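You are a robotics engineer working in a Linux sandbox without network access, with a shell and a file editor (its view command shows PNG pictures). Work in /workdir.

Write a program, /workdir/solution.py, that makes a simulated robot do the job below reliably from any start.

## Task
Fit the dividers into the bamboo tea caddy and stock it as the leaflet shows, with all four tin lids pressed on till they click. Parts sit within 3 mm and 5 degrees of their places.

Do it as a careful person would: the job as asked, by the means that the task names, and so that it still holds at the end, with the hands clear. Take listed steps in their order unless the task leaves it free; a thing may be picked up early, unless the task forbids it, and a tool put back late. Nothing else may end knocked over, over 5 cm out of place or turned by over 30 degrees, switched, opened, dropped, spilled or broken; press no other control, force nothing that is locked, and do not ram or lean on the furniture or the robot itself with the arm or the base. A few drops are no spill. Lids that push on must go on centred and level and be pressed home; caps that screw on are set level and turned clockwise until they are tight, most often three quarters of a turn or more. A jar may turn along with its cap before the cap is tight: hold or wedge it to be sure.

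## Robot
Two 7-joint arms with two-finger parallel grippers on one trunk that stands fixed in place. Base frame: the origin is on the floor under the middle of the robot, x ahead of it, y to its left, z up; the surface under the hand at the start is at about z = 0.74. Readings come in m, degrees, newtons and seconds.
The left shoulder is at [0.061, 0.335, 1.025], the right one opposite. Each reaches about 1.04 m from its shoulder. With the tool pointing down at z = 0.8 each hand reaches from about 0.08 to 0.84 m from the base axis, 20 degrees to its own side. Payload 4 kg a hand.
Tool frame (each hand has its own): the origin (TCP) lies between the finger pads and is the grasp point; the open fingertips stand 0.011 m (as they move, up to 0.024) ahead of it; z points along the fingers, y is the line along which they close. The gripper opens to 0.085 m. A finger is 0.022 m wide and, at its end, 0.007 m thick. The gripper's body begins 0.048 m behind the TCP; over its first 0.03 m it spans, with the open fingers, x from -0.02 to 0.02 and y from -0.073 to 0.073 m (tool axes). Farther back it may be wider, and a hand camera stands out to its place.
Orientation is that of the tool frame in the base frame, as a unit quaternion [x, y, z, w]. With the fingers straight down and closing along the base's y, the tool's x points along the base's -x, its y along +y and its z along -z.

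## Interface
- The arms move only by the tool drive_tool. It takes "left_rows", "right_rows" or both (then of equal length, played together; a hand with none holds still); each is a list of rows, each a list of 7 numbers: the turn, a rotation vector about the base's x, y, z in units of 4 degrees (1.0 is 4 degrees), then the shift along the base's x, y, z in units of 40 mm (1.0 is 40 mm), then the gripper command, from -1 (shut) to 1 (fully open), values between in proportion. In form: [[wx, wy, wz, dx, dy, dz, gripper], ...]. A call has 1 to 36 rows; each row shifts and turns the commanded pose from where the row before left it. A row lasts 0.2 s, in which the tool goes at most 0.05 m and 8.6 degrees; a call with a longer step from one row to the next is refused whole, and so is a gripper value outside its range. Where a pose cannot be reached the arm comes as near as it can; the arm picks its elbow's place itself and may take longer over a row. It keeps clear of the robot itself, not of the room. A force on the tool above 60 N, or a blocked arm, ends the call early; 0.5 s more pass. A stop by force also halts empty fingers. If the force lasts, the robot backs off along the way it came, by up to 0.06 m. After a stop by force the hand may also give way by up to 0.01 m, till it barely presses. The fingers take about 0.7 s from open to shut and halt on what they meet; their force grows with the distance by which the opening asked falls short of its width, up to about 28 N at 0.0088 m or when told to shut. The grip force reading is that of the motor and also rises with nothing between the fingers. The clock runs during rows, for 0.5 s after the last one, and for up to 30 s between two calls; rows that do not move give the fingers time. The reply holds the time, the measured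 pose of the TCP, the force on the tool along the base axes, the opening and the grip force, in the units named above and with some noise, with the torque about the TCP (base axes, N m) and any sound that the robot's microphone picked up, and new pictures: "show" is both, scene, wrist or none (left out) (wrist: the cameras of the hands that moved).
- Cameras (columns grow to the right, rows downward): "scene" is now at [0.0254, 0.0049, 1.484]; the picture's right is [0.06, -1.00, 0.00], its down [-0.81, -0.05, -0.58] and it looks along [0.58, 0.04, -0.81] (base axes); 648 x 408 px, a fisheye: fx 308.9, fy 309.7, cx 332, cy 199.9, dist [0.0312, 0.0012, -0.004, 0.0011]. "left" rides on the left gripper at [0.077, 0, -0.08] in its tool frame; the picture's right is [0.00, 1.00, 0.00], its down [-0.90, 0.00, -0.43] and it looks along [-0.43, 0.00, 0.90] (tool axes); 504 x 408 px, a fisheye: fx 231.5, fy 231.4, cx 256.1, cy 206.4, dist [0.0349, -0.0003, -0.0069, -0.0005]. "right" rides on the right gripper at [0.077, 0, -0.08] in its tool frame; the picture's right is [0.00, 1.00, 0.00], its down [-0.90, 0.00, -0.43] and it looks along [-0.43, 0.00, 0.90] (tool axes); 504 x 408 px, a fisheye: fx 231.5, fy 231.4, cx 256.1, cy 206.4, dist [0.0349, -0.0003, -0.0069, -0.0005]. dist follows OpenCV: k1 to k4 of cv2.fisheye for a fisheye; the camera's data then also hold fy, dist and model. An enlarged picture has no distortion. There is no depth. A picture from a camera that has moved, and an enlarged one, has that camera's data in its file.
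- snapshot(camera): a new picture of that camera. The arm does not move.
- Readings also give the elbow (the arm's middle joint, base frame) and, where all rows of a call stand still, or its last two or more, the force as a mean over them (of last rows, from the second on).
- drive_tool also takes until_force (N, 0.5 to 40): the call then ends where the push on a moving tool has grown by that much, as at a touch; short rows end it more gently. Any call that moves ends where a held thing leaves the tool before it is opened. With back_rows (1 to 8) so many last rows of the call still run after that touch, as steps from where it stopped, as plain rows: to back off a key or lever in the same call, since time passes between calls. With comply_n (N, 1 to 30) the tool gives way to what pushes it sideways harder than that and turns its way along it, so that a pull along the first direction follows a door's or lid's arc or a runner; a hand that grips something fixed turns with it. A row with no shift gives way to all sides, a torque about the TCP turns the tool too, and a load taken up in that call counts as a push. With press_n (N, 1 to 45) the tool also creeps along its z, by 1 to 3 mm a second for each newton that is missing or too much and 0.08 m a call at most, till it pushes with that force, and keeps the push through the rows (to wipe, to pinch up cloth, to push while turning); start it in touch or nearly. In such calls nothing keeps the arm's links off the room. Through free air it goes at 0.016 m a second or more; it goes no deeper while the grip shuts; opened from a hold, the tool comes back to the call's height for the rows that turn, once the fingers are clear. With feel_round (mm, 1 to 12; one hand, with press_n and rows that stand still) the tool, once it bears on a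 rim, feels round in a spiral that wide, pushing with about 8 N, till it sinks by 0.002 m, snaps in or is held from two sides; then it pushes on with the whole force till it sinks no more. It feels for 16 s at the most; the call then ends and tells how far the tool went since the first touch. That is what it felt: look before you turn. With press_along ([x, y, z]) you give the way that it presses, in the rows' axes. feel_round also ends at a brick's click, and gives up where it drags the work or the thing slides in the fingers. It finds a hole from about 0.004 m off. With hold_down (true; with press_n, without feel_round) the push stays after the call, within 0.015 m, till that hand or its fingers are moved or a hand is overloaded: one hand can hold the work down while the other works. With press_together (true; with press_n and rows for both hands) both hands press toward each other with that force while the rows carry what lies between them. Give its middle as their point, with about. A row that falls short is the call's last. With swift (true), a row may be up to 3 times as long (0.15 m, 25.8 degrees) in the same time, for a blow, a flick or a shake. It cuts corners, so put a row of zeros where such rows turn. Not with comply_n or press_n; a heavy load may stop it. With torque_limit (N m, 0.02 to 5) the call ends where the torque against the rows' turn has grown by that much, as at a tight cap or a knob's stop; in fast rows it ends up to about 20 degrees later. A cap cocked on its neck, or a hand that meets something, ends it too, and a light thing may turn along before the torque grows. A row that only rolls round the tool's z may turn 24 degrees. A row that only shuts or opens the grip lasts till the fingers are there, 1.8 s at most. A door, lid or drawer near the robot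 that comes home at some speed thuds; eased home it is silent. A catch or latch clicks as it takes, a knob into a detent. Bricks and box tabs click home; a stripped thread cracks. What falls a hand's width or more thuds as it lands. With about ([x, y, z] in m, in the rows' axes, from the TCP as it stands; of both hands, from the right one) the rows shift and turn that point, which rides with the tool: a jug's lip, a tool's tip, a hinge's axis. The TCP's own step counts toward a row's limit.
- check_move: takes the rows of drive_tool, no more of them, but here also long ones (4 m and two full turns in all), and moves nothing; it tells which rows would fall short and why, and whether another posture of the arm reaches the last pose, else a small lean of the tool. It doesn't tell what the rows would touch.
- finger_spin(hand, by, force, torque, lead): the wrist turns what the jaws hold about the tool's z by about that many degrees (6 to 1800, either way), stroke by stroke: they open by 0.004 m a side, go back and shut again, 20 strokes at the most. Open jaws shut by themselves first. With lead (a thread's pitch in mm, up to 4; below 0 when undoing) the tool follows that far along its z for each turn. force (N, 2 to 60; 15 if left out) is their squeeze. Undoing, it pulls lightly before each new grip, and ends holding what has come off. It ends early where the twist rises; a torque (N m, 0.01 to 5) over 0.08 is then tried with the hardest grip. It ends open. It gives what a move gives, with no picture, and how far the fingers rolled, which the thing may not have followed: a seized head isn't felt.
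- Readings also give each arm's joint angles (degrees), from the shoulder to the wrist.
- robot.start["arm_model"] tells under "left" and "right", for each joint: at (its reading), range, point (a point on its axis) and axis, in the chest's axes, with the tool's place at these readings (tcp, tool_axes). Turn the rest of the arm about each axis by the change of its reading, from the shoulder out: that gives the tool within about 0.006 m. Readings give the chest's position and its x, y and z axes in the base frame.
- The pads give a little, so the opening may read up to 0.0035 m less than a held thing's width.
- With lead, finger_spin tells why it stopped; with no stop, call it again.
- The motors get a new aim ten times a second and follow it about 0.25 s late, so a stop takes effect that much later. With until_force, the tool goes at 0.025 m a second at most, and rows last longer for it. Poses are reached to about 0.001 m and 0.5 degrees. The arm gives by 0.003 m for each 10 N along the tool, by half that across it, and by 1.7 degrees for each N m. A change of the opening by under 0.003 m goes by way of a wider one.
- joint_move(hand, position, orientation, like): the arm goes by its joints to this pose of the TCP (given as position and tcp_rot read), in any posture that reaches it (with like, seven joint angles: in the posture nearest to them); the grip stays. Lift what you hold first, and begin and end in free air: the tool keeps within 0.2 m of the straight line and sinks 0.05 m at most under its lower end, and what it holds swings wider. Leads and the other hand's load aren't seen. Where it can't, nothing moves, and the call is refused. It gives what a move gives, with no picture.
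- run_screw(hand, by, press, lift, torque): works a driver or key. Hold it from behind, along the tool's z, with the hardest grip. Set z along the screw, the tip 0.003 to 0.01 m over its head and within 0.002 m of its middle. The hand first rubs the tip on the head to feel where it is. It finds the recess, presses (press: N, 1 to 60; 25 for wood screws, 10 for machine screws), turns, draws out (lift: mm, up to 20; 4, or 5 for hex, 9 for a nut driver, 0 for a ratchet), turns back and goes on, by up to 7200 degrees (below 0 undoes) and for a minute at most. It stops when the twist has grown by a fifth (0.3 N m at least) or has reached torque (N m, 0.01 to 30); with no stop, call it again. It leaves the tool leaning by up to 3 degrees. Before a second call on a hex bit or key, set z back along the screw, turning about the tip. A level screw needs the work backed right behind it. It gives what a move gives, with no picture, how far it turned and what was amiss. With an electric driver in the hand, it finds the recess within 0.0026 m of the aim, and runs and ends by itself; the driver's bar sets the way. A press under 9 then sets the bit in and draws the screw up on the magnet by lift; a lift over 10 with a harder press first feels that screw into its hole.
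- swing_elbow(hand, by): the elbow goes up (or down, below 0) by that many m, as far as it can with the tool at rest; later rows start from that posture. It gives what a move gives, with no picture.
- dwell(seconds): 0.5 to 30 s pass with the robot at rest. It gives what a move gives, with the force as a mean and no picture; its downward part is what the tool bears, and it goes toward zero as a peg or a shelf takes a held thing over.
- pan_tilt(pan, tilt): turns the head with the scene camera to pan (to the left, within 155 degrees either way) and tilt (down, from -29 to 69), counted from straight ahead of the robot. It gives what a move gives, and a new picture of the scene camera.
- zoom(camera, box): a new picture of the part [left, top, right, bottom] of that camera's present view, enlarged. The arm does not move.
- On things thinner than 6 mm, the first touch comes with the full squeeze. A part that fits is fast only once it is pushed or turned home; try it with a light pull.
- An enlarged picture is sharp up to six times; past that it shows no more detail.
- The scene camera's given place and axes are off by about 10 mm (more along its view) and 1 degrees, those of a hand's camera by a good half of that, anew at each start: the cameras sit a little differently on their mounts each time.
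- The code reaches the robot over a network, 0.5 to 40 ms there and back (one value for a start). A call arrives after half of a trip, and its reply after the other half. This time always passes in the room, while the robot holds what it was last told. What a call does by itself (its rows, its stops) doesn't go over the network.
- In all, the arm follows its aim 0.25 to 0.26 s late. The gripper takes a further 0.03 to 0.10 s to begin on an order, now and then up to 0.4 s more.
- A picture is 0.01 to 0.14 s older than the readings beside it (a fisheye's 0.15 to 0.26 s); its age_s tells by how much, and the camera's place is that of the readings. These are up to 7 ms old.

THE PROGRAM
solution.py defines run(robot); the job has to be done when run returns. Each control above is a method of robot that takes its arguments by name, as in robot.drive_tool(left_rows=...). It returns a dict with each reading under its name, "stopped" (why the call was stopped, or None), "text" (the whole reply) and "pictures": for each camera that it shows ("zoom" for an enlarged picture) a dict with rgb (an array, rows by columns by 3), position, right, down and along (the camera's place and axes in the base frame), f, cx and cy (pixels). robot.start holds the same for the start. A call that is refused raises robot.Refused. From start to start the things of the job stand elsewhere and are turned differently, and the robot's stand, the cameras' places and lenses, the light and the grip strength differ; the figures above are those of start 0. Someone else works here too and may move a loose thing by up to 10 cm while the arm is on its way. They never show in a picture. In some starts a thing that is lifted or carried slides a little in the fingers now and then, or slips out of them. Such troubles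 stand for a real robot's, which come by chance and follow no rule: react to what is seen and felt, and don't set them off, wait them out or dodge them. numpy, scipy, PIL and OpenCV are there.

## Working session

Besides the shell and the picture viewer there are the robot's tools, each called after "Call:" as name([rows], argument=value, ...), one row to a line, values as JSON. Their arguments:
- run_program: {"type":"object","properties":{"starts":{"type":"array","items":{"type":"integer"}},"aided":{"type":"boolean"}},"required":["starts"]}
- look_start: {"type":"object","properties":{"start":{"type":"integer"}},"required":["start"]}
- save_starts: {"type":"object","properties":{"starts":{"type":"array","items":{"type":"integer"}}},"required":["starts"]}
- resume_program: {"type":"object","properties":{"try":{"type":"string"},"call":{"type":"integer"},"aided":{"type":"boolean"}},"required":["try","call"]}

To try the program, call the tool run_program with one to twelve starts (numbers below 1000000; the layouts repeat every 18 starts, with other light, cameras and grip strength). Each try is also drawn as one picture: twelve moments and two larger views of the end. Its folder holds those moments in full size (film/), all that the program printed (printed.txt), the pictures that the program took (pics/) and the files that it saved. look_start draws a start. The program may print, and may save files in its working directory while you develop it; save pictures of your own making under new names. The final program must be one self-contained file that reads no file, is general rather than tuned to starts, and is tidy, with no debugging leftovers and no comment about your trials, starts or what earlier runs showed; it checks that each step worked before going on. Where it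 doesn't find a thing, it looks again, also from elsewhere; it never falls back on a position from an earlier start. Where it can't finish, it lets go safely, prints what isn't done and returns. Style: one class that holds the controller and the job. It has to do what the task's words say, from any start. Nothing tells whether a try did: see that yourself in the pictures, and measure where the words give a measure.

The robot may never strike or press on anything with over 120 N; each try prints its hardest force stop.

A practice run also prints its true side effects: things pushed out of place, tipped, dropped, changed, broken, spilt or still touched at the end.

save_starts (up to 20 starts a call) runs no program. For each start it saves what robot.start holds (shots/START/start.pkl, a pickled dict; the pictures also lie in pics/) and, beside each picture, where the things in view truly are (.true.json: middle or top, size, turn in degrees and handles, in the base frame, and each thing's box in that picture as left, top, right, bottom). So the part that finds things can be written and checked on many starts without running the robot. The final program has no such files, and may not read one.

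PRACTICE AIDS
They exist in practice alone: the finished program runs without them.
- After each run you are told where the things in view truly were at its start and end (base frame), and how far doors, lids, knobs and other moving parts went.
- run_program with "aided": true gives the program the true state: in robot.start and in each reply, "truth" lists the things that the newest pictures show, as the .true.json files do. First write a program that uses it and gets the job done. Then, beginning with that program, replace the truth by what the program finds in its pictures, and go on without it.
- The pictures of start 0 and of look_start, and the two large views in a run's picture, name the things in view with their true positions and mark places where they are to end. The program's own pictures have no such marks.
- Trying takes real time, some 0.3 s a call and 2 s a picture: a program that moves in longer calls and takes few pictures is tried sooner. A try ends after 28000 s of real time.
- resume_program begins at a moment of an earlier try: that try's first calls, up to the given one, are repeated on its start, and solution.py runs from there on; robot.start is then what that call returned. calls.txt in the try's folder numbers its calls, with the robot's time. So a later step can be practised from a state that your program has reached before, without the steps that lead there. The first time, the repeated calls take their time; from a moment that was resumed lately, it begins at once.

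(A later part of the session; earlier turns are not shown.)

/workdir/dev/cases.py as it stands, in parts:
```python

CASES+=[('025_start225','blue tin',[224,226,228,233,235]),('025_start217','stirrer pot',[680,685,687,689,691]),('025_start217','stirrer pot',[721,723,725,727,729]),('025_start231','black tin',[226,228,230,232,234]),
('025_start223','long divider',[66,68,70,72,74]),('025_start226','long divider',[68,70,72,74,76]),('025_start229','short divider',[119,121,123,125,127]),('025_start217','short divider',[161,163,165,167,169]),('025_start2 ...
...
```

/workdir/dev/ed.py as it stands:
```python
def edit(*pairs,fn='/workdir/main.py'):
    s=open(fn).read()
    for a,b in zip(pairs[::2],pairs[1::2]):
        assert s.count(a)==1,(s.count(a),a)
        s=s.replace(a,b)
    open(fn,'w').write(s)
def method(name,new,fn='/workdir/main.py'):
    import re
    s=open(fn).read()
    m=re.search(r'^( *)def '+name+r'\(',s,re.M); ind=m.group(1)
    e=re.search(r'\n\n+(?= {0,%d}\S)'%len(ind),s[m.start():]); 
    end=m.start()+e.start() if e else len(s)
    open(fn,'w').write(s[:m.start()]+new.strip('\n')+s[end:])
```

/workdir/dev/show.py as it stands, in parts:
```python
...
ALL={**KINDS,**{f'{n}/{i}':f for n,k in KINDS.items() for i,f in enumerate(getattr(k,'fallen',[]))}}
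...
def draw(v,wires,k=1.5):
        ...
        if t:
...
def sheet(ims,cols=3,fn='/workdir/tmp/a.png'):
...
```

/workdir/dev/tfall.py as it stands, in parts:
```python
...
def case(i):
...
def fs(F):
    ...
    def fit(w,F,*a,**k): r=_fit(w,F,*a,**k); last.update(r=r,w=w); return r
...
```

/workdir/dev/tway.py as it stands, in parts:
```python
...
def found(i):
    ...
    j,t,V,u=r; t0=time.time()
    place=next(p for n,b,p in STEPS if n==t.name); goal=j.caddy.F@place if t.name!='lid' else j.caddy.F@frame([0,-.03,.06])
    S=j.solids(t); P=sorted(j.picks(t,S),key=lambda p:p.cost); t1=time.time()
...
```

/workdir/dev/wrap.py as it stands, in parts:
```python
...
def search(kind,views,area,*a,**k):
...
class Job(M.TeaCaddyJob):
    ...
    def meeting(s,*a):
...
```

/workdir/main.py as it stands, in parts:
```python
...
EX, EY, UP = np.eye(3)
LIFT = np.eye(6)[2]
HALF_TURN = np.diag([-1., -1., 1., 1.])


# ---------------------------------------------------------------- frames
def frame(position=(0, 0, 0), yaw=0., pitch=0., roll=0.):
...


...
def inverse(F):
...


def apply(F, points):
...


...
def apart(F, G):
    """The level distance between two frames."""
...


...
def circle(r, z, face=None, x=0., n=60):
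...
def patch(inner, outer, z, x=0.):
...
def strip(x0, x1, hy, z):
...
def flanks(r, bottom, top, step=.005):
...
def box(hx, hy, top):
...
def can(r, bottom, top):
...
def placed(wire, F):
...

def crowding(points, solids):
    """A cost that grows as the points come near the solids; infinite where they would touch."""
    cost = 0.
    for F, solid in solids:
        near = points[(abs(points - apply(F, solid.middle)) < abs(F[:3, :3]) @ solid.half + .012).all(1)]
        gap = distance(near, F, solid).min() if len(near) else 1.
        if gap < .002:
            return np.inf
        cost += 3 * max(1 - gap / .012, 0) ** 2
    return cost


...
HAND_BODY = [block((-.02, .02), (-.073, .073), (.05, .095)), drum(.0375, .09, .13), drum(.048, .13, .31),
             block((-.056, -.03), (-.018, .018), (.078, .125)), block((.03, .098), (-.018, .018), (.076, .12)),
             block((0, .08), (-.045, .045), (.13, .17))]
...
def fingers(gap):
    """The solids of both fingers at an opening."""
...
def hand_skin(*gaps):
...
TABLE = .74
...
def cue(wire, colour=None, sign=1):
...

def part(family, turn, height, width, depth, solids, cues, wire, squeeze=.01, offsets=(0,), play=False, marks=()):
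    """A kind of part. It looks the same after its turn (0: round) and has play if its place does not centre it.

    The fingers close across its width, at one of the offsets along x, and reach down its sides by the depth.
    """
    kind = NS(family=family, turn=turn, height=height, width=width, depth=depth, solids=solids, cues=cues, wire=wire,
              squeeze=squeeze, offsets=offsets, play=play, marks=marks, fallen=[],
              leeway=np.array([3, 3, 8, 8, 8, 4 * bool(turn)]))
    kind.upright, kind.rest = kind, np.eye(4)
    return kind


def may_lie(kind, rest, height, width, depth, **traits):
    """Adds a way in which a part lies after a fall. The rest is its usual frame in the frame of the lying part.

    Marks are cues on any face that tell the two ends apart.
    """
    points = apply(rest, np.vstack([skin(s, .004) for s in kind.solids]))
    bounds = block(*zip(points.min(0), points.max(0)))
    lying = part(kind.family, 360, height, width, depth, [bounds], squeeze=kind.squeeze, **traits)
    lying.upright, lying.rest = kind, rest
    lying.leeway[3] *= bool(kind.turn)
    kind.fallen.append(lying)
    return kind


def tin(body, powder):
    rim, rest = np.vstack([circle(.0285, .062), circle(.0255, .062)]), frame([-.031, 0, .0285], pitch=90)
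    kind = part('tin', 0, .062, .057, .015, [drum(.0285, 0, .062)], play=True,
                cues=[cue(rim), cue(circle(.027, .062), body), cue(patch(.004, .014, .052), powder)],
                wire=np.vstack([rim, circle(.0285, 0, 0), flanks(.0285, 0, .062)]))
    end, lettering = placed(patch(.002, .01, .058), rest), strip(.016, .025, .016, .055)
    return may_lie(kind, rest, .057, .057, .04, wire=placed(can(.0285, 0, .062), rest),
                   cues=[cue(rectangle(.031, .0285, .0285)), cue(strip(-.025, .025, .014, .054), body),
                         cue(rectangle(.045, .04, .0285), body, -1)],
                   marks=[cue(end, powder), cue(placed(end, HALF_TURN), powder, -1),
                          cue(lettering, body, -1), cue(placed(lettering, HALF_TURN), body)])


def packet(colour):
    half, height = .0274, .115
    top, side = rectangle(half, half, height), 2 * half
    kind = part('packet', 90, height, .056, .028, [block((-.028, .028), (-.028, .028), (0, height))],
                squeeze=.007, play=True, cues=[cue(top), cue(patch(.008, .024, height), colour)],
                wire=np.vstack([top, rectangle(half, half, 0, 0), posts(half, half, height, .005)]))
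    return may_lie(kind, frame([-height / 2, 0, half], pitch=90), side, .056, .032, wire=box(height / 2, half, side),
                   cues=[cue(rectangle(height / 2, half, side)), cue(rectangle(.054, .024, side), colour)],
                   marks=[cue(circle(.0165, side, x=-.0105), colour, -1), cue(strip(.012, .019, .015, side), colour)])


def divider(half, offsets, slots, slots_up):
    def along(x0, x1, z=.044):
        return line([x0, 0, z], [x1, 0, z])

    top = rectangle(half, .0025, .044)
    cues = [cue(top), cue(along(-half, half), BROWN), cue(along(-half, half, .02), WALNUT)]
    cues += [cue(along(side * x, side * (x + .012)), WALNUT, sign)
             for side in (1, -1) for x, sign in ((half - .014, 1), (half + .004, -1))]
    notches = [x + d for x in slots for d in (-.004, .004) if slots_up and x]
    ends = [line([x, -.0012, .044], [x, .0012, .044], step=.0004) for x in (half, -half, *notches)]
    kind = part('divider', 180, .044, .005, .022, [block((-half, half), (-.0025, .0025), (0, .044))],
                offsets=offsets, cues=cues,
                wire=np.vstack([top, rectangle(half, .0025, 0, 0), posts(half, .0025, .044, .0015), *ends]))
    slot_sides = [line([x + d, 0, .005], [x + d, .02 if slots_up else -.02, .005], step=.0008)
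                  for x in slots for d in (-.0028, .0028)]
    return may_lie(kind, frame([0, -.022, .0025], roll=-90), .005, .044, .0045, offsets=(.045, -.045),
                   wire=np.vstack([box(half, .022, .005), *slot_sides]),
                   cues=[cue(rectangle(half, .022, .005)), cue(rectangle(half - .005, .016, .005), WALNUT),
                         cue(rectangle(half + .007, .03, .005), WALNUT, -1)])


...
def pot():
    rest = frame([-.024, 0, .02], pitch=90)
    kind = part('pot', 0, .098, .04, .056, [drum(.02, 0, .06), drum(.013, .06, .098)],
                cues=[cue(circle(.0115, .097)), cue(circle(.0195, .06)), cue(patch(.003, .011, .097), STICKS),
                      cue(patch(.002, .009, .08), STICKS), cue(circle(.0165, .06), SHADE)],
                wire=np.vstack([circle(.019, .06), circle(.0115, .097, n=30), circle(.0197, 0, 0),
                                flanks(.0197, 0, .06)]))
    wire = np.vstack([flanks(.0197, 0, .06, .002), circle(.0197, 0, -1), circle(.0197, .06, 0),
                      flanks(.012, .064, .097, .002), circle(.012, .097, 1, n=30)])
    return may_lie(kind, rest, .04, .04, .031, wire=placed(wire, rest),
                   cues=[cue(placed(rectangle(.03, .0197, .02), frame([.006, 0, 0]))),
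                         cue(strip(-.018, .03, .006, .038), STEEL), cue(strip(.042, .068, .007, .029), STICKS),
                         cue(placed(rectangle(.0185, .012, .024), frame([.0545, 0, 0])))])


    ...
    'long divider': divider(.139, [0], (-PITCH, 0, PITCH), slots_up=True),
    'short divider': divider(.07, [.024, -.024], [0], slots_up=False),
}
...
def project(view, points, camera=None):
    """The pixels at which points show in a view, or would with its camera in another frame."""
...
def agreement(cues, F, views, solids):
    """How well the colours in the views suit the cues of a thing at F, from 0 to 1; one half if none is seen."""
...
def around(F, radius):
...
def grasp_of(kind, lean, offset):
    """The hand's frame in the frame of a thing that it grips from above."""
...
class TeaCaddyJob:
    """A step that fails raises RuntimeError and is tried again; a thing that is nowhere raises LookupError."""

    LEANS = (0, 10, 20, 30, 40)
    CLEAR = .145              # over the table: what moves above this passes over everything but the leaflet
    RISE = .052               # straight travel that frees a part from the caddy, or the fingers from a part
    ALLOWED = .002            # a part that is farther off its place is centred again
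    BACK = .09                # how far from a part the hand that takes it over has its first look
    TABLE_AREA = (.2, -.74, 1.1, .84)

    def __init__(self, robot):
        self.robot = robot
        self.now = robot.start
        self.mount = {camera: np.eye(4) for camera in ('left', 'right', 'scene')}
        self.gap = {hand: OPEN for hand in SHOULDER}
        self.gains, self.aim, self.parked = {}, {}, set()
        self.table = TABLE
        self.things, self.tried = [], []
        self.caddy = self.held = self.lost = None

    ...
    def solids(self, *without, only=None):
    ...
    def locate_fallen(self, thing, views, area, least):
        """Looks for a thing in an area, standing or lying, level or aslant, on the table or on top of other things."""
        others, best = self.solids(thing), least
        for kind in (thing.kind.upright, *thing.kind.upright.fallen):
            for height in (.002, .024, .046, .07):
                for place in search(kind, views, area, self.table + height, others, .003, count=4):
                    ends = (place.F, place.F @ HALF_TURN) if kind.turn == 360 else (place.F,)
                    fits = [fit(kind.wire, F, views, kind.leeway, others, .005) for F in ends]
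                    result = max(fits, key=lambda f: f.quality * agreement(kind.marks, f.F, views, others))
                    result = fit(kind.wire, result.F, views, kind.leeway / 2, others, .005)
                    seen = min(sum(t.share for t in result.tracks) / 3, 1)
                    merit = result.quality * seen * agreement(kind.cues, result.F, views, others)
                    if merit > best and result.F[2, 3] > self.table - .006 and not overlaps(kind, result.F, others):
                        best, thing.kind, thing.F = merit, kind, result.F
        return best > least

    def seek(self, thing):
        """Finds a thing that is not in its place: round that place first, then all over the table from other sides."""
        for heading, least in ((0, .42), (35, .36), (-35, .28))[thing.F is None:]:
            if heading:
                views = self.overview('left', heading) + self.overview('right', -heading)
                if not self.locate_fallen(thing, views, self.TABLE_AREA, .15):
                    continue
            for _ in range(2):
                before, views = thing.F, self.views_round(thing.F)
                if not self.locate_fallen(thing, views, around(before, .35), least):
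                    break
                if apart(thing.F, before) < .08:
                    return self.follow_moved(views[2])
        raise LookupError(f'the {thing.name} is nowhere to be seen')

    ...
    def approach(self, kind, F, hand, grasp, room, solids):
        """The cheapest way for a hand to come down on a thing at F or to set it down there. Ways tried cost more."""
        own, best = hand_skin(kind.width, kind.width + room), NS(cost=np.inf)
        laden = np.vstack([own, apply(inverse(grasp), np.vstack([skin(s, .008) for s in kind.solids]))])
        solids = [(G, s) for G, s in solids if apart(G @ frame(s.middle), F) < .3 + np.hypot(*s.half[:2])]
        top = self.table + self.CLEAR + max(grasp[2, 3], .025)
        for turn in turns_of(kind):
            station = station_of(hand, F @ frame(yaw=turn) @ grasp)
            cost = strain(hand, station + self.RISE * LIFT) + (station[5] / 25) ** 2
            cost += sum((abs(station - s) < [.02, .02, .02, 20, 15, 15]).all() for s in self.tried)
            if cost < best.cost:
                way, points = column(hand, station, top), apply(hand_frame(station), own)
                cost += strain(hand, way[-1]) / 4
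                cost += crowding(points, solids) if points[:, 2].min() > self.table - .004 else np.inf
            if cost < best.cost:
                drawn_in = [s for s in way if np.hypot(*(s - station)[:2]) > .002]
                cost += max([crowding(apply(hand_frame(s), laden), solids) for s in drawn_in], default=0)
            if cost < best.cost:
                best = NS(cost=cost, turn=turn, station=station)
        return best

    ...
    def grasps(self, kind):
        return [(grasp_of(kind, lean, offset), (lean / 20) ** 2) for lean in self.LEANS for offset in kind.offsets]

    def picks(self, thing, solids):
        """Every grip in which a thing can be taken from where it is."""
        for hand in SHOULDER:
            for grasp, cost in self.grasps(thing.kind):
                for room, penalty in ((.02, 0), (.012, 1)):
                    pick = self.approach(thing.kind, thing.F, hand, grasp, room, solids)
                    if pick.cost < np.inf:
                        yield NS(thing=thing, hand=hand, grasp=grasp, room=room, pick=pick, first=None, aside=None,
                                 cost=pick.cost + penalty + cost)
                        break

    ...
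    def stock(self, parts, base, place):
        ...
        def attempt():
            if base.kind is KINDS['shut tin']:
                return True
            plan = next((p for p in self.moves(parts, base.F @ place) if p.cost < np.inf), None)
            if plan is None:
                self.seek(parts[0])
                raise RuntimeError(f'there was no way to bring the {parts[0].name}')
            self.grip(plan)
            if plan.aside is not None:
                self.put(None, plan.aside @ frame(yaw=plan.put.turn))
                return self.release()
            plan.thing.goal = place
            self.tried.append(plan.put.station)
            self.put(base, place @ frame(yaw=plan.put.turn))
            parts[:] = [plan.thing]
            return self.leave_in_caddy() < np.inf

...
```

View /workdir/tmp/a.png

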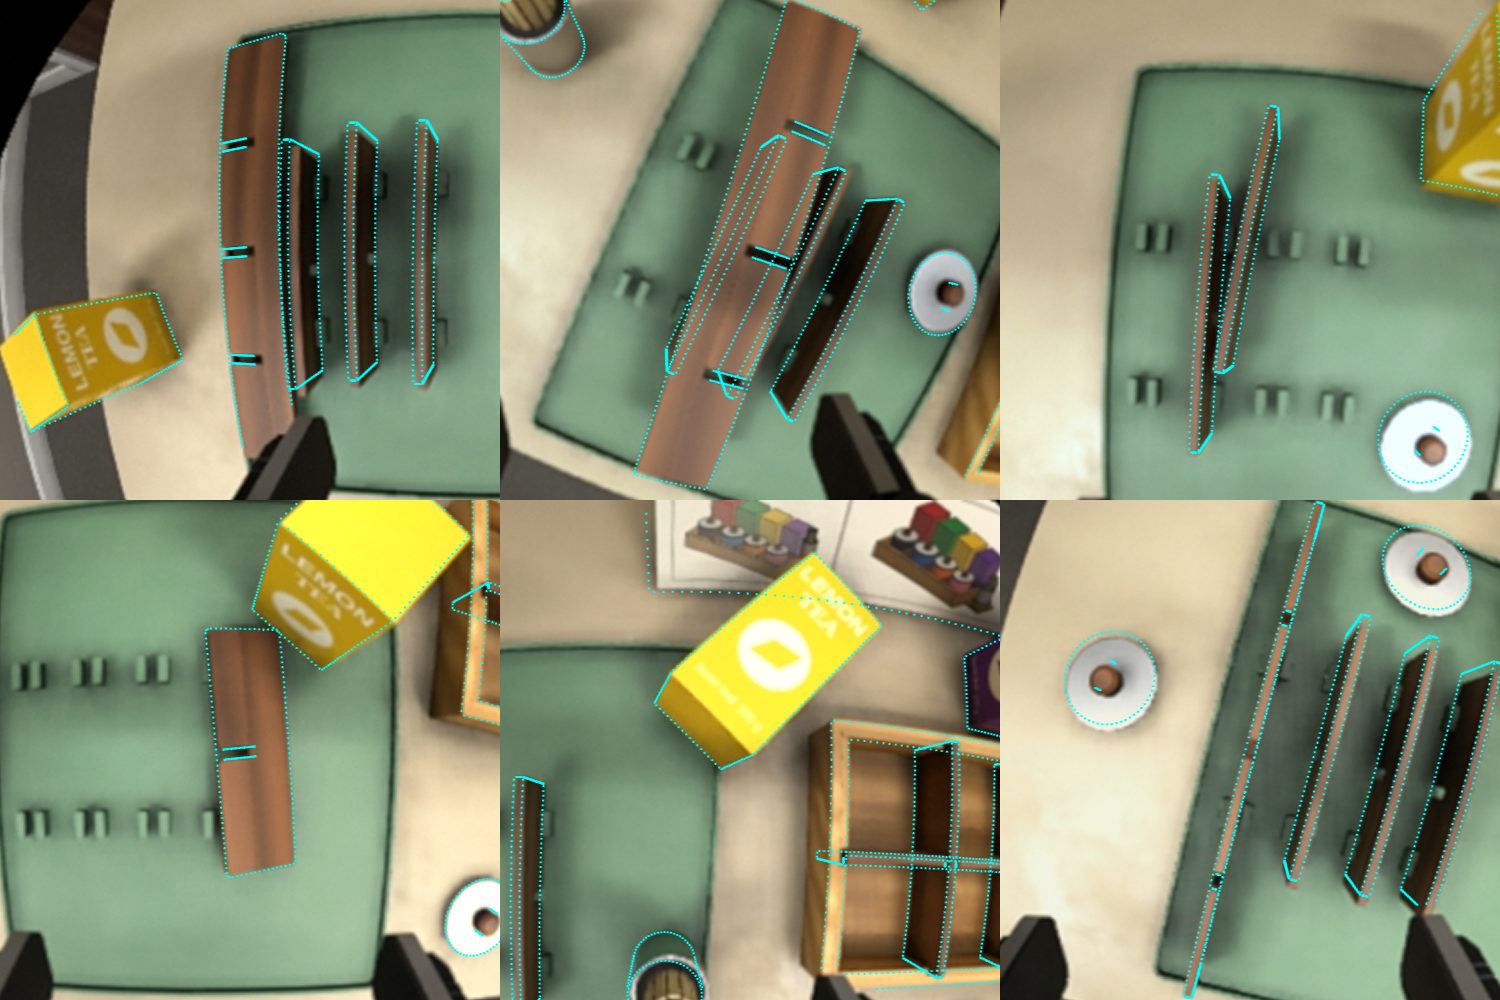

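```bash
cd /workdir/dev; python tfall.py 4,14,15,16,17,25,8; cat > tcrop.py <<'E'
from tfall import *
ims=[]
for i in map(int,sys.argv[1].split(',')):
    j,t,V,u=case(i)
    for v in V:
        im=draw(v,[],4); p=np.clip((project(v,np.array(u['centre']))*4).astype(int),150,[1866,1482]); ims.append(im[p[1]-150:p[1]+150,p[0]-150:p[0]+150])
sheet(ims,5,'/workdir/tmp/b.png')
E
python tcrop.py 14,17,25,15,16
```

```text
4 ('021_start5', 'black tin') True black tin/0 [441 -155 736 | 43 -1 -0] err (array([ 0., -1., -3.]), 134.0, 89) 12s 32
      flip [(np.float64(0.63), np.float64(0.87)), (np.float64(0.63), np.float64(0.22))]
      0.52 q0.63 a0.83 n5.0 black tin/0 [441 -155 736 | 43 -1 -0]
      0.21 q0.49 a1.00 n1.3 black tin/0 [511 -345 743 | 171 1 0]
14 ('025_start225', 'blue tin') False blue tin [488 -126 883 | -45 -0 0] err (array([-56.,  21., 143.]), -75.0, 180) 11s 32
      0.28 q0.29 a0.96 n5.0 blue tin/0 [549 -153 744 | -87 0 -0]
      0.25 q0.27 a0.95 n5.0 blue tin/0 [537 -153 751 | -179 1 -0]
15 ('025_start217', 'stirrer pot') False stirrer pot [814 318 875 | 1 -4 2] err (array([-66.,  10., 164.]), -99.0, 90) 12s 32
      0.21 q0.32 a0.66 n5.0 stirrer pot/0 [859 321 732 | -11 -2 -0]
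      0.21 q0.27 a0.77 n5.0 stirrer pot/0 [853 318 741 | -8 -1 -0]
16 ('025_start217', 'stirrer pot') False stirrer pot/0 [851 310 739 | -9 0 0] err (array([ 0.,  0., -1.]), -99.0, 90) 11s 32
      0.24 q0.29 a0.83 n5.0 stirrer pot/0 [857 318 733 | -19 -3 0]
      0.16 q0.48 a0.50 n2.0 stirrer pot [752 621 744 | -1 -1 -31]
17 ('025_start231', 'black tin') True black tin [741 -357 741 | 0 -0 -1] err (array([-0., -0., -3.]), 34.0, 0) 11s 32
      0.37 q0.38 a0.99 n5.0 black tin [741 -357 741 | 0 -0 -1]
      0.29 q0.33 a0.88 n5.0 black tin/0 [755 -359 740 | 1 -11 -0]
25 ('024_start210', 'black tin') True black tin [546 -397 743 | 0 -1 -1] err (array([ 2.,  1., -1.]), -92.0, 0) 11s 32
      0.43 q0.45 a0.94 n5.0 black tin [546 -397 743 | 0 -1 -1]
      0.22 q0.26 a0.82 n5.0 black tin/0 [549 -402 739 | -76 -0 -0]
8 ('021_start9', 'stirrer pot') True stirrer pot/0 [726 269 739 | 144 -1 -0] err (array([-1., -0., -1.]), 54.0, 90) 12s 32
      flip [(np.float64(0.51), 0.5), (np.float64(0.29), 0.5)]
      0.47 q0.51 a0.91 n5.0 stirrer pot/0 [726 269 739 | 144 -1 -0]
      0.33 q0.35 a0.93 n5.0 stirrer pot/0 [729 274 737 | 142 -2 0]
```

View /workdir/tmp/b.png

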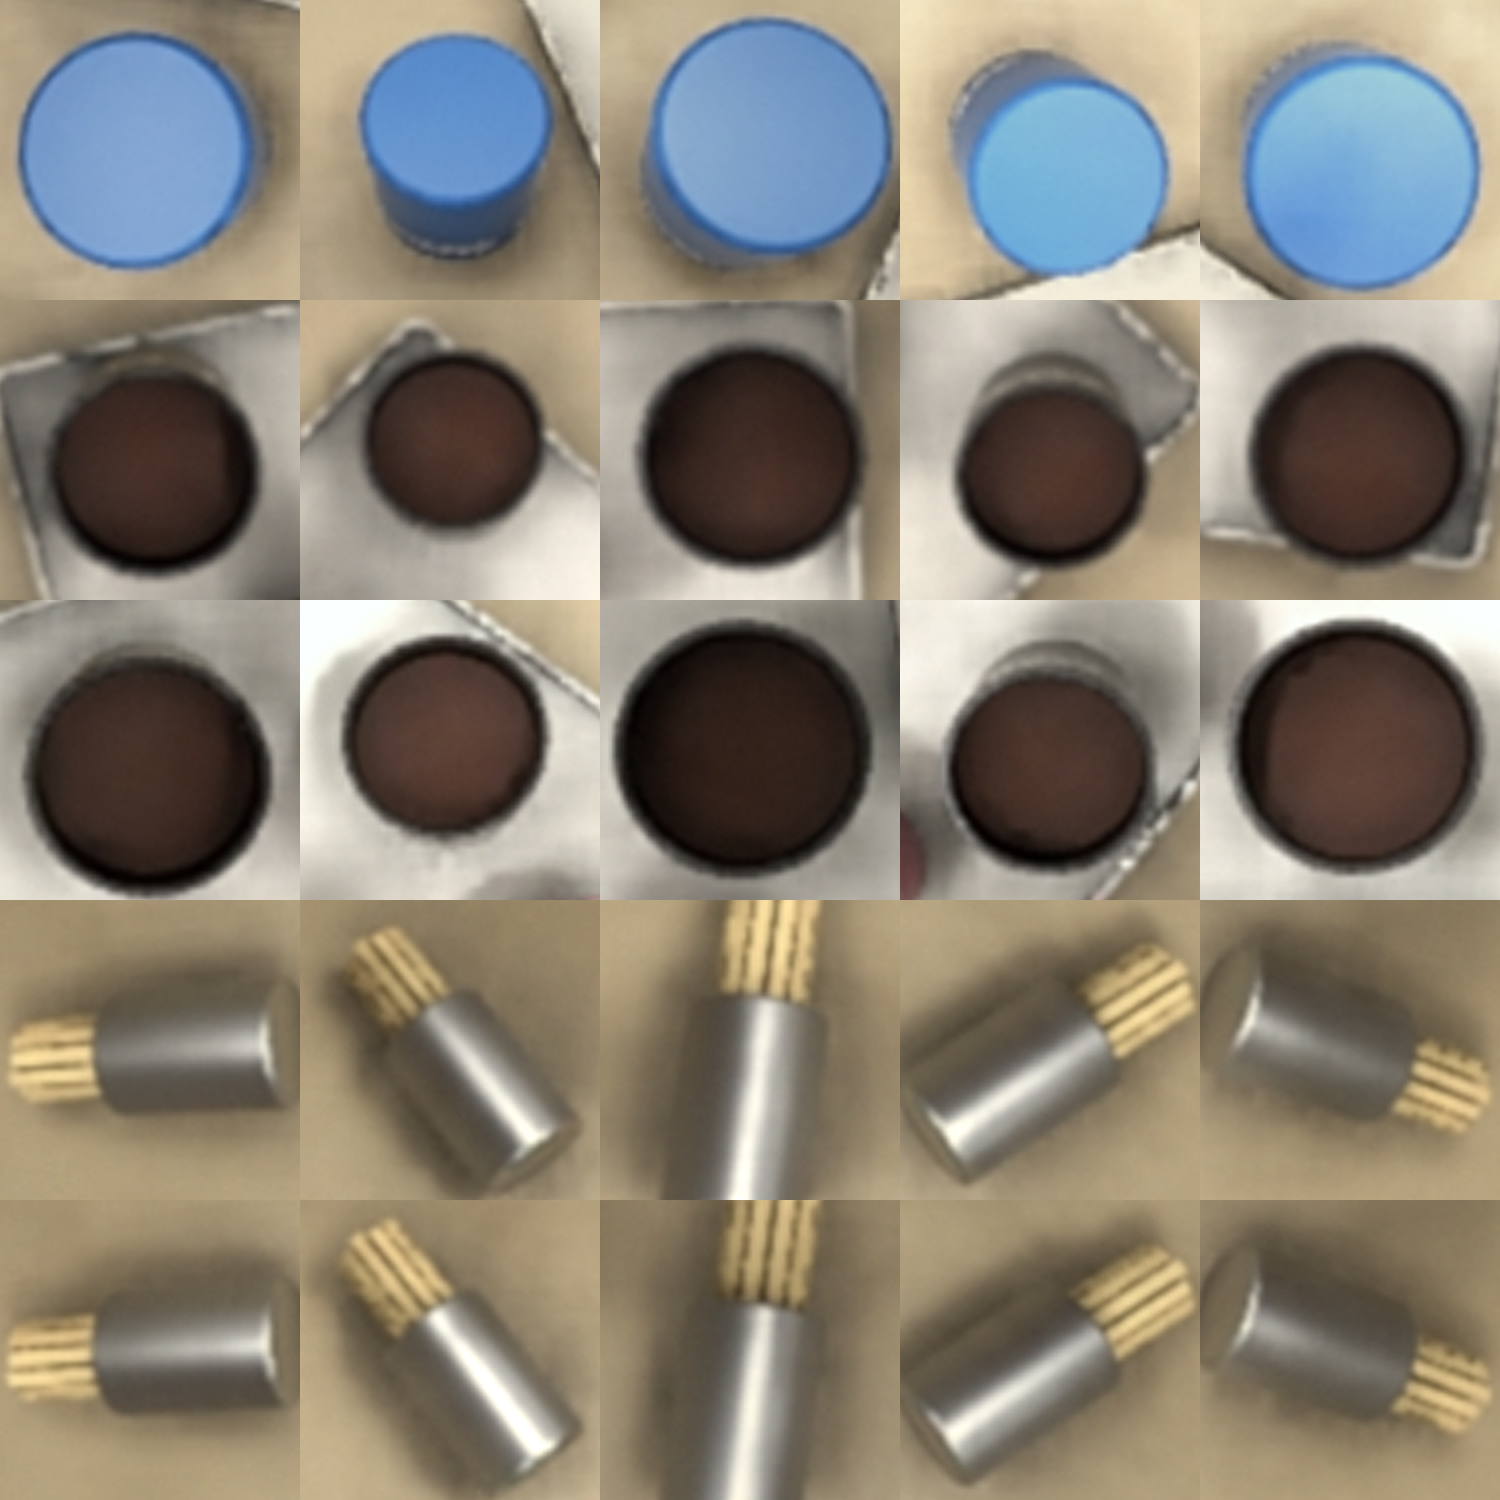

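```bash
cd /workdir/dev; cat > tpot.py <<'E'
from tfall import *
k=ALL['stirrer pot/0']; rest=k.rest
def W(a,b,c=.012,top=.097): return placed(np.vstack([flanks(.0197, 0, .06, a), circle(.0197, 0, -1), circle(.0197, .06, 0),flanks(c, .064, top, b), circle(c, top, 1, n=30)]),rest)
ims=[]
for i in (8,15,16):
    j,t,V,u=case(i); S=j.solids(t)
    G=frame(u['centre'],u['yaw']+90)@frame([-.025,0,-.02])
    print(i,fs(G))
    for w in (W(.002,.002),W(.006,.0015),W(.006,.001,.0125),W(.006,.001,.013),W(.01,.001,.0135)):
        r=fit(w,G,V,[.5,.5,.5,0,.3,.5],S,.005); out=[f'{r.quality:.2f} {fs(inverse(G)@r.F)} a{agreement(k.cues,r.F,V,S):.2f}']
        for p in search(k,V,around(G,.1),j.table+.002,S,.003,count=1):
            r=fit(w,p.F,V,k.leeway,S,.005); r=fit(w,r.F,V,k.leeway/2,S,.005); out.append(f'| search {p.score:.2f} {fs(inverse(G)@p.F)} -> {r.quality:.2f} {fs(inverse(G)@r.F)}')
        print('   ',*out)
    for v in V:
        im=draw(v,[(k.wire,G,(0,255,255))],4); p=np.clip((project(v,np.array(u['centre']))*4).astype(int),150,[1866,1482]); ims.append(im[p[1]-150:p[1]+150,p[0]-150:p[0]+150])
sheet(ims[:10],5,'/workdir/tmp/b.png')
E
python tpot.py
```

```text
8 [727 268 740 | 144 0 0]
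    0.51 [0 0 -0 | 0 -0 -0] a0.91 | search 0.62 [0 1 2 | -1 0 0] -> 0.51 [1 0 -1 | 0 -1 -0]
    0.49 [0 0 -0 | 0 -0 -0] a0.91 | search 0.62 [0 1 2 | -1 0 0] -> 0.49 [2 1 -2 | -0 -3 -0]
    0.49 [0 0 -0 | 0 0 0] a0.91 | search 0.62 [0 1 2 | -1 0 0] -> 0.49 [1 1 -2 | -0 -1 -0]
    0.48 [0 0 -1 | -0 0 -0] a0.90 | search 0.62 [0 1 2 | -1 0 0] -> 0.47 [1 1 -3 | -1 -1 0]
    0.45 [0 0 -1 | -0 0 -0] a0.90 | search 0.62 [0 1 2 | -1 0 0] -> 0.47 [1 1 -4 | -1 -0 -0]
15 [851 310 740 | -9 0 0]
    0.54 [0 -0 -0 | -0 0 -0] a0.96 | search 0.60 [7 6 1 | -8 0 0] -> 0.30 [2 8 -2 | -8 -1 -0]
    0.55 [1 -0 -0 | -0 0 -0] a0.96 | search 0.60 [7 6 1 | -8 0 0] -> 0.55 [1 -0 -1 | -0 0 -0]
    0.54 [1 -0 -0 | 0 0 0] a0.96 | search 0.60 [7 6 1 | -8 0 0] -> 0.55 [1 -0 -1 | -0 1 -0]
    0.52 [1 -0 -1 | 0 0 0] a0.97 | search 0.60 [7 6 1 | -8 0 0] -> 0.53 [1 -0 -1 | 0 1 0]
    0.49 [1 -0 -1 | 0 1 0] a0.97 | search 0.60 [7 6 1 | -8 0 0] -> 0.51 [0 -0 -1 | 0 2 0]
16 [851 310 740 | -9 0 0]
    0.49 [0 -0 -0 | -0 0 -0] a0.99 | search 0.62 [7 6 1 | -8 0 0] -> 0.29 [4 9 -6 | -10 -3 0]
    0.50 [0 -0 -0 | -0 0 -0] a0.99 | search 0.62 [7 6 1 | -8 0 0] -> 0.51 [1 0 -2 | -1 0 -0]
    0.50 [0 -0 -1 | -0 0 -0] a0.99 | search 0.62 [7 6 1 | -8 0 0] -> 0.51 [1 -0 -1 | -0 1 0]
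    0.49 [1 -0 -1 | 0 0 0] a0.99 | search 0.62 [7 6 1 | -8 0 0] -> 0.49 [1 0 -1 | -0 1 0]
    0.45 [1 -0 -1 | 0 1 0] a0.98 | search 0.62 [7 6 1 | -8 0 0] -> 0.46 [0 0 -1 | -0 2 0]
```

View /workdir/tmp/b.png

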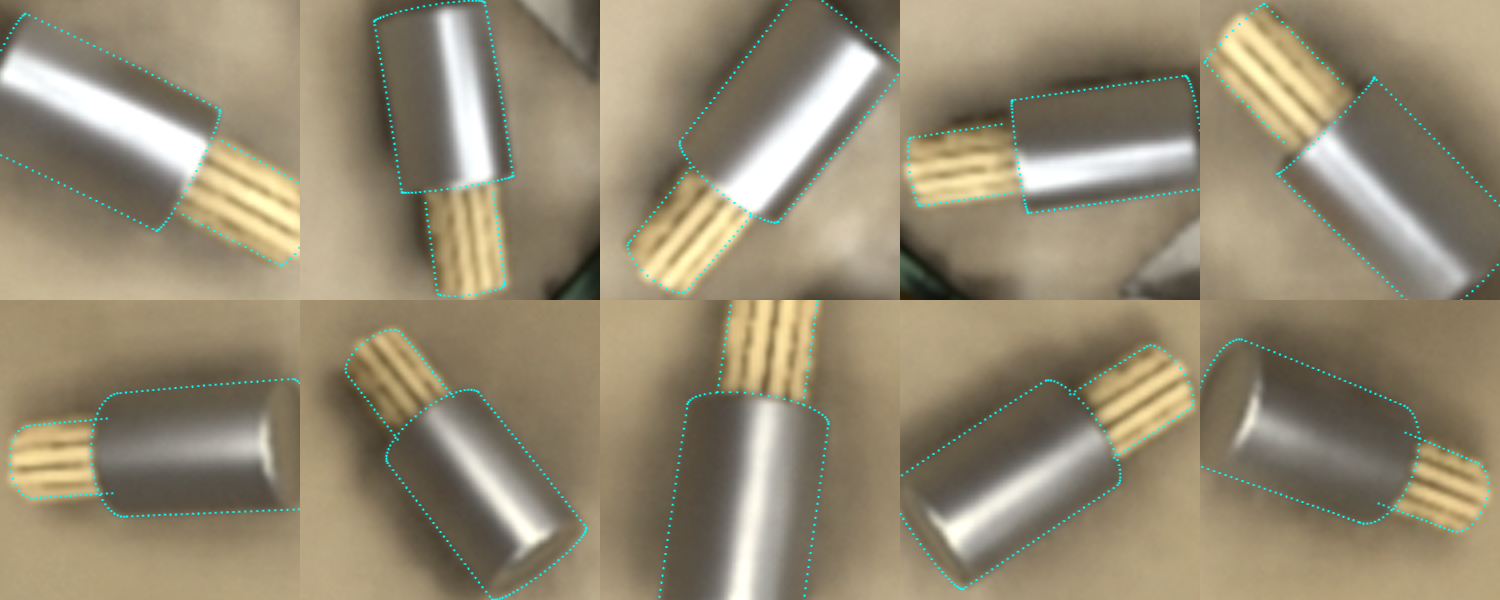

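```bash
cd /workdir/dev; python - <<'E'
from ed import *
edit('''def crowding(points, solids):
    """A cost that grows as the points come near the solids; infinite where they would touch."""''',
'''def crowding(points, solids, least=.002):
    """A cost that grows as the points come near the solids; infinite where they leave less than the least gap."""''',
'''        if gap < .002:
            return np.inf''','''        if gap < least:
            return np.inf''',
# kinds
'''def part(family, turn, height, width, depth, solids, cues, wire, squeeze=.01, offsets=(0,), play=False, marks=()):''',
'''def part(family, turn, height, width, depth, solids, cues, wire, squeeze=.01, offsets=(0,), play=False):''',
'''play=play, marks=marks, fallen=[],''','''play=play, marks=(), rolls=(0,), fallen=[],''',
'''def may_lie(kind, rest, height, width, depth, **traits):''','''def may_lie(kind, rest, height, width, depth, turn=360, marks=(), rolls=(0,), **traits):''',
'''    Marks are cues on any face that tell the two ends apart.
''','''    Marks are cues on any face that tell the two ends apart. Rolls are the slants at which it may be propped up.
''',
'''    lying = part(kind.family, 360, height, width, depth, [bounds], squeeze=kind.squeeze, **traits)
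    lying.upright, lying.rest = kind, rest
    lying.leeway[3] *= bool(kind.turn)
''','''    lying = part(kind.family, turn, height, width, depth, [bounds], squeeze=kind.squeeze, **traits)
    lying.upright, lying.rest, lying.marks, lying.rolls = kind, rest, marks, rolls
    lying.leeway[3] *= bool(kind.turn) == bool(turn)
''',
'''    end, lettering = placed(patch(.002, .01, .058), rest), strip(.016, .025, .016, .055)
    return may_lie(kind, rest, .057, .057, .04, wire=placed(can(.0285, 0, .062), rest),
''','''    bottom, body_wire = patch(.004, .02, .062), can(.0285, 0, .062)
    may_lie(kind, frame([0, 0, .062], pitch=180), .062, .057, .015, turn=0, wire=body_wire,
            cues=[cue(circle(.0285, .062)), cue(bottom, body), cue(bottom, powder, -1)])
    end, lettering = placed(patch(.002, .01, .058), rest), strip(.016, .025, .016, .055)
    return may_lie(kind, rest, .057, .057, .04, offsets=(0, -.015), wire=placed(body_wire, rest),
''',
'''    return may_lie(kind, frame([-height / 2, 0, half], pitch=90), side, .056, .032, wire=box(height / 2, half, side),
''','''    return may_lie(kind, frame([-height / 2, 0, half], pitch=90), side, .056, .032, offsets=(0, -.025, -.045),
                   wire=box(height / 2, half, side),
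''',
'''    return may_lie(kind, frame([0, -.022, .0025], roll=-90), .005, .044, .0045, offsets=(.045, -.045),
                   wire=''','''    return may_lie(kind, frame([0, -.022, .0025], roll=-90), .005, .044, .0045, rolls=(0, 25, -25, 50, -50),
                   offsets=[side * x for side in (1, -1) for x in np.arange(.045, half - .01, .014)],
                   wire=''',
'''flanks(.0197, 0, .06, .002), circle(.0197, 0, -1)''','''flanks(.0197, 0, .06), circle(.0197, 0, -1)''',
'''flanks(.012, .064, .097, .002)''','''flanks(.012, .064, .097, .0015)''',
'''divider(.07, [.024, -.024], [0]''','''divider(.07, [.024, -.024, .048, -.048], [0]''',
# seeing
'''                    fits = [fit(kind.wire, F, views, kind.leeway, others, .005) for F in ends]
                    result = max(fits, key=lambda f: f.quality * agreement(kind.marks, f.F, views, others))
                    result = fit(kind.wire, result.F, views, kind.leeway / 2, others, .005)
''','''                    fits = [fit(kind.wire, F @ frame(roll=roll), views, kind.leeway, others, .005)
                            for F in ends for roll in kind.rolls]
                    result = max(fits, key=lambda f: f.quality * agreement(kind.marks, f.F, views, others))
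                    for share in (1, .5):
                        result = fit(kind.wire, result.F, views, kind.leeway * share, others, .005)
''',
'''((0, .42), (35, .36), (-35, .28))''','''((0, .35), (35, .3), (-35, .18))''',
# planning
'''                cost += crowding(points, solids) if''','''                cost += crowding(points, solids, self.clearance) if''',
'''        return [(grasp_of(kind, lean, offset), (lean / 20) ** 2) for lean in self.LEANS for offset in kind.offsets]''',
'''        return [(grasp_of(kind, lean, offset), (lean / 20) ** 2 + (offset / .04) ** 2)
                for lean in self.LEANS for offset in kind.offsets]''',
'''((.02, 0), (.012, 1)):''','''((.02, 0), (.012, 1), (.006, 6)):''',
'''        self.table = TABLE
''','''        self.table, self.clearance = TABLE, CLEARANCE
''',
'''least=.002):''','''least=CLEARANCE):''',
'''HALF_TURN = np.diag([-1., -1., 1., 1.])
''','''HALF_TURN = np.diag([-1., -1., 1., 1.])
CLEARANCE = .002             # what a planned grip leaves free between the hand and other things
''',
'''                self.seek(parts[0])
                raise RuntimeError(f'there was no way''','''                self.clearance = max(self.clearance - .002, -.004)        # the fingers may nudge a neighbour
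                self.seek(parts[0])
                raise RuntimeError(f'there was no way''',
'''        self.tried = []
        self.persist''','''        self.tried, self.clearance = [], CLEARANCE
        self.persist''')
E
rm -f ../tmp/found*.pkl; python tway.py 14,15,18,19,20,22
```

```text
14 ('025_start225', 'blue tin') blue tin/0 [544 -148 737 | 0 -1 -0] picks 10 [('right', np.float64(0.0), 0.02, np.float64(0.0), [15.0, 1.0, -0.0]), ('left', np.float64(0.2), 0.02, np.float64(0.0), [-30.0, 1.0, 0.0])] plan inf 0.1s 2.2s
15 ('025_start217', 'stirrer pot') stirrer pot/0 [852 310 739 | -9 0 -0] picks 3 [('left', np.float64(1.1), 0.02, np.float64(-0.005), [-9.0, 20.0, -0.0]), ('left', np.float64(2.3), 0.02, np.float64(-0.007), [-9.0, 30.0, -0.0])] plan 3.2 0.0s 1.0s
18 ('025_start223', 'long divider') long divider/0 [580 490 756 | 2 -0 -7] picks 18 [('left', np.float64(4.8), 0.02, np.float64(0.087), [2.0, 0.0, -7.0]), ('left', np.float64(5.1), 0.02, np.float64(0.085), [3.0, 10.0, -7.0])] plan 6.1 0.3s 0.4s
19 ('025_start226', 'long divider') long divider/0 [615 532 789 | -172 -0 -5] picks 26 [('left', np.float64(4.6), 0.02, np.float64(0.071), [7.0, 10.0, 5.0]), ('left', np.float64(4.6), 0.02, np.float64(0.073), [8.0, -0.0, 5.0])] plan 7.6 0.3s 0.4s
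20 ('025_start229', 'short divider') short divider [596 407 742 | 173 -0 -0] picks 3 [('left', np.float64(1.5), 0.02, np.float64(0.048), [-7.0, -0.0, 0.0]), ('left', np.float64(2.1), 0.02, np.float64(0.045), [-7.0, 10.0, 0.0])] plan inf 0.1s 0.1s
22 ('025_start231', 'yellow packet') yellow packet/0 [770 273 749 | -43 7 6] picks 14 [('left', np.float64(1.6), 0.02, np.float64(-0.047), [-44.0, 3.0, 6.0]), ('left', np.float64(1.8), 0.02, np.float64(-0.045), [-43.0, -7.0, 6.0])] plan 2.8 0.1s 0.5s
```

```bash
cd /workdir/dev; sed -i 's/place=next(p for n,b,p in STEPS if n==t.name)/place=next(p for n,b,p in STEPS if n==t.name and (n=="lid" or not any(x.place is not None and x.name==n and apart(x.place,p)<.01 for x in j.things)))/' tway.py; python tway.py 20,21; cat > tinv.py <<'E'
from tway import *
j,t,V,u=found(14); kind=t.kind
for l1 in (0,20,30,40,50):
  out=[]
  for l2 in (20,30,40,50):
    g1=grasp_of(kind,l1,0); hold=inverse(g1); grasp=grasp_of(kind.upright,l2,0)
    own = [(np.eye(4), s) for s in HAND_BODY + fingers(kind.width + .015)]
    points=hand_skin(kind.upright.width, kind.upright.width + .02)
    near=[]
    for turn in range(0,360,30):
        way=[hold @ kind.rest @ frame(back * UP, turn) @ grasp for back in np.linspace(0, .09, 4)]
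        swept = np.vstack([apply(F, points) for F in (*way, frame(-.03 * UP) @ way[0])])
        near.append(round(crowding(swept,own),1))
    m=j.meeting('right',kind,hold,grasp)
    print(l1,l2,near,round(m.cost,1),getattr(m,'turn',''),np.round(getattr(m,'station',0),2))
E
python tinv.py | sed 's/np.float64//g'
```

```text
20 ('025_start229', 'short divider') short divider [596 407 742 | 173 -0 -0] picks 3 [('left', np.float64(1.5), 0.02, np.float64(0.048), [-7.0, -0.0, 0.0]), ('left', np.float64(2.1), 0.02, np.float64(0.045), [-7.0, 10.0, 0.0])] plan 1.9 0.1s 0.1s
21 ('025_start217', 'short divider') short divider/0 [597 315 751 | -174 1 -25] picks 14 [('left', np.float64(2.5), 0.02, np.float64(-0.047), [1.0, 10.0, 25.0]), ('right', np.float64(2.6), 0.02, np.float64(-0.047), [1.0, 10.0, 25.0])] plan 3.7 0.2s 1.1s
0 20 [0.0, 0.0, 0.0, 0.0, 0.0, 0.0, 0.0, 0.0, 0.0, 0.0, 0.0, 0.0] inf  0
0 30 [0.0, 0.0, 0.0, 0.0, 0.0, 0.0, 0.0, 0.0, 0.0, 0.0, 0.0, 0.0] inf  0
0 40 [0.0, 0.0, 0.0, 0.0, 0.0, 0.0, 0.0, 0.0, 0.0, 0.0, 0.0, 0.0] inf  0
0 50 [0.0, 0.0, 0.0, 0.0, 0.0, 0.0, 0.0, 0.0, 0.0, 0.0, 0.0, 0.0] inf  0
20 20 [0.0, 0.0, 0.0, 0.0, 0.0, 0.0, 0.0, 0.0, 0.0, 0.0, 0.0, 0.0] inf  0
20 30 [0.0, 0.0, 0.0, 0.0, 0.0, 0.0, 0.0, 0.0, 0.0, 0.0, 0.0, 0.0] inf  0
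20 40 [0.0, 0.0, 0.0, 0.0, 0.0, 0.0, 0.0, 0.0, 0.0, 0.0, 0.0, 0.0] inf  0
20 50 [0.0, 0.0, 0.0, 0.0, 0.0, 0.0, 0.0, 0.0, 0.0, 0.0, 0.0, 0.0] 3.0 180 [  0.5    0.     0.95 -76.07 -53.78  17.09]
30 20 [0.0, 0.0, 0.0, 0.0, 0.0, 0.0, 0.0, 0.0, 0.0, 0.0, 0.0, 0.0] inf  0
30 30 [0.0, 0.0, 0.0, 0.0, 0.0, 0.0, 0.0, 0.0, 0.0, 0.0, 0.0, 0.0] 2.8 180 [  0.5    0.     0.95 -80.15 -44.14  14.  ]
30 40 [0.0, 0.0, 0.0, 0.0, 0.0, 0.0, 0.0, 0.0, 0.0, 0.0, 0.0, 0.0] 2.4 180 [  0.5    0.     0.95 -81.71 -39.27  12.96]
30 50 [0.0, 0.0, 0.0, 0.0, 0.0, 0.0, 0.0, 0.0, 0.0, 0.0, 0.0, 0.0] 2.0 180 [  0.5    0.     0.95 -83.07 -34.39  12.15]
40 20 [0.0, 0.0, 0.0, 0.0, 0.0, 0.0, 0.0, 0.0, 0.0, 0.0, 0.0, 0.0] 2.8 180 [  0.5    0.     0.95 -80.15 -44.14  14.  ]
40 30 [0.0, 0.0, 0.0, 0.0, 0.0, 0.0, 0.0, 0.0, 0.0, 0.0, 0.0, 0.0] 2.4 180 [  0.5    0.     0.95 -81.71 -39.27  12.96]
40 40 [0.0, 0.0, 0.0, 0.0, 0.0, 0.0, 0.0, 0.0, 0.0, 0.0, 0.0, 0.0] 1.9 180 [  0.5    0.     0.95 -83.07 -34.39  12.15]
40 50 [0.0, 0.0, 0.0, 0.0, 0.0, 0.0, 0.0, 0.0, 0.0, 0.0, 0.0, 0.0] 1.4 150 [  0.5    0.     0.95 -93.54 -60.32 -20.46]
50 20 [0.0, 0.0, 0.0, 0.0, 0.0, 0.0, 0.0, 0.0, 0.0, 0.0, 0.0, 0.0] 2.3 180 [  0.5    0.     0.95 -81.71 -39.27  12.96]
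50 30 [0.0, 0.0, 0.0, 0.0, 0.0, 0.0, 0.0, 0.0, 0.0, 0.0, 0.0, 0.0] 1.6 150 [  0.5    0.     0.95 -79.37 -66.56  -9.24]
50 40 [0.0, 0.0, 0.0, 0.0, 0.0, 0.0, 0.0, 0.0, 0.0, 0.0, 0.0, 0.0] 1.1 150 [  0.5    0.     0.95 -86.11 -61.44 -13.97]
50 50 [0.0, 0.0, 0.0, 0.0, 0.0, 0.0, 0.0, 0.0, 0.0, 0.0, 0.0, 0.0] 0.7 150 [  0.5    0.     0.95 -91.06 -56.25 -16.58]
```

```bash
cd /workdir/dev; python - <<'E'
from ed import *
edit('''def part(family, turn, height, width, depth, solids, cues, wire, squeeze=.01, offsets=(0,), play=False):
    """A kind of part. It looks the same after its turn (0: round) and has play if its place does not centre it.

    The fingers close across its width, at one of the offsets along x, and reach down its sides by the depth.
    """
    kind = NS(family=family, turn=turn, height=height, width=width, depth=depth, solids=solids, cues=cues, wire=wire,
              squeeze=squeeze, offsets=offsets, play=play, marks=(), rolls=(0,), fallen=[],
              leeway=np.array([3, 3, 8, 8, 8, 4 * bool(turn)]))
    kind.upright, kind.rest = kind, np.eye(4)
    return kind
''','''def part(family, turn, height, width, depth, solids, cues, wire,
         squeeze=.01, offsets=(0,), leans=(0, 10, 20, 30, 40), play=False, marks=(), rolls=(0,)):
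    """A kind of part. It looks the same after its turn (0: round) and has play if its place does not centre it.

    The fingers close across its width, at one of the offsets along x and one of the leans, and reach down its sides
    by the depth. Marks are cues that tell its two ends apart, and rolls the slants at which it may be propped up.
    """
    kind = NS(family=family, turn=turn, height=height, width=width, depth=depth, solids=solids, cues=cues, wire=wire,
              squeeze=squeeze, offsets=offsets, leans=leans, play=play, marks=marks, rolls=rolls, fallen=[],
              leeway=np.array([3, 3, 8, 8, 8, 4 * bool(turn)]))
    kind.upright, kind.rest = kind, np.eye(4)
    return kind
''',
'''turn=360, marks=(), rolls=(0,), **traits):
    """Adds a way in which a part lies after a fall. The rest is its usual frame in the frame of the lying part.

    Marks are cues on any face that tell the two ends apart. Rolls are the slants at which it may be propped up.
    """
''','''turn=360, **traits):
    """Adds a way in which a part lies after a fall. The rest is its usual frame in the frame of the lying part."""
''',
'''    lying.upright, lying.rest, lying.marks, lying.rolls = kind, rest, marks, rolls
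    lying.leeway[3] *= bool(kind.turn) == bool(turn)
''','''    lying.upright, lying.rest = kind, rest
    if turn and not kind.turn:        # a round thing on its side looks the same however it has rolled
        lying.leeway[3] = 0
''',
'''.015, turn=0, wire=body_wire,''','''.015, turn=0, leans=(30, 40), wire=body_wire,''',
'''for lean in self.LEANS for''','''for lean in kind.leans for''',
'''    LEANS = (0, 10, 20, 30, 40)
''','')
E
python tway.py 14; grep -nE '^==|!!|LOST' ../runs/025_start225/dev.txt | cut -c1-150 | sed -n 1,16p; grep -nE '^==|!!|LOST' ../runs/025_start223/dev.txt | cut -c1-150 | sed -n 1,6p; ls ../runs/025_start225/state*; cat ../tmp/solution_stress025.py; sed -n 212,226p ../runs/025_start225/calls.txt
```

```text
14 ('025_start225', 'blue tin') blue tin/0 [544 -148 737 | 0 -1 -0] picks 4 [('left', np.float64(2.3), 0.02, np.float64(-0.006), [-75.0, 30.0, 1.0]), ('right', np.float64(2.4), 0.02, np.float64(-0.006), [75.0, 30.0, -1.0])] plan 9.1 0.0s 1.8s
70:== long divider #54 t=112.6 real 429 cpu 88
86:== dropped long divider #64 t=161.7 real 451 cpu 89
87:  !! Trying again: DEV drop of long divider.
88:  LOST at [471.6 443.0 863.4 | -0.9 6.9 4.9]
90:  LOST truth [('long divider', [0.468, 0.438, 0.766], 0.0, 0)]
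140:== short divider #103 t=258.6 real 564 cpu 124
177:== short divider #129 t=310.6 real 604 cpu 126
213:== short divider #155 t=365.0 real 646 cpu 127
248:== black tin #181 t=419.8 real 685 cpu 129
284:== blue tin #209 t=478.2 real 726 cpu 130
298:  !! Trying again: the blue tin slipped out of the fingers.
299:  LOST at [488.0 -126.4 883.3 | -44.7 -0.1 0.2]
301:  LOST truth [('blue sugar tin', [0.545, -0.131, 0.778], -61.0, 169)]
356:  !! Stopped: the blue tin is nowhere to be seen. Not done: blue tin, orange tin, pink tin, lid, lid, lid, lid, red packet, green packet, yellow p
74:== long divider #54 t=108.6 real 387 cpu 90
89:  !! Trying again: the long divider slipped out of the fingers.
90:  LOST at [582.9 337.0 883.3 | -33.4 0.0 0.5]
92:  LOST truth [('long divider', [0.582, 0.49, 0.758], 1.0, 90)]
123:  !! Trying again: there was no way to bring the long divider.
136:  !! Trying again: there was no way to bring the long divider.
../runs/025_start225/state0054.pkl
../runs/025_start225/state0064.pkl
../runs/025_start225/state0103.pkl
../runs/025_start225/state0129.pkl
../runs/025_start225/state0155.pkl
../runs/025_start225/state0181.pkl
../runs/025_start225/state0209.pkl
import sys
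sys.path.insert(0,'/workdir/dev')
import stress
def run(robot):
    stress.go(robot,{217:[3,8,9,10,13,16],223:[1,5,9,10,11,14],226:[0,7,8,9,11,16],229:[2,6,8,10,11,12],231:[3,4,8,9,10,15],225:[0,7,9,10,11,16]})
212 489.7 s snapshot
213 492.3 s drive_tool
214 492.3 s snapshot
215 494.1 s drive_tool
216 495.6 s drive_tool
217 496.9 s drive_tool
218 499.4 s drive_tool
219 499.4 s snapshot
220 500.2 s drive_tool
221 505.3 s joint_move
222 506.2 s drive_tool
223 511.6 s drive_tool
224 511.6 s snapshot
225 514.9 s drive_tool
226 514.9 s snapshot
```

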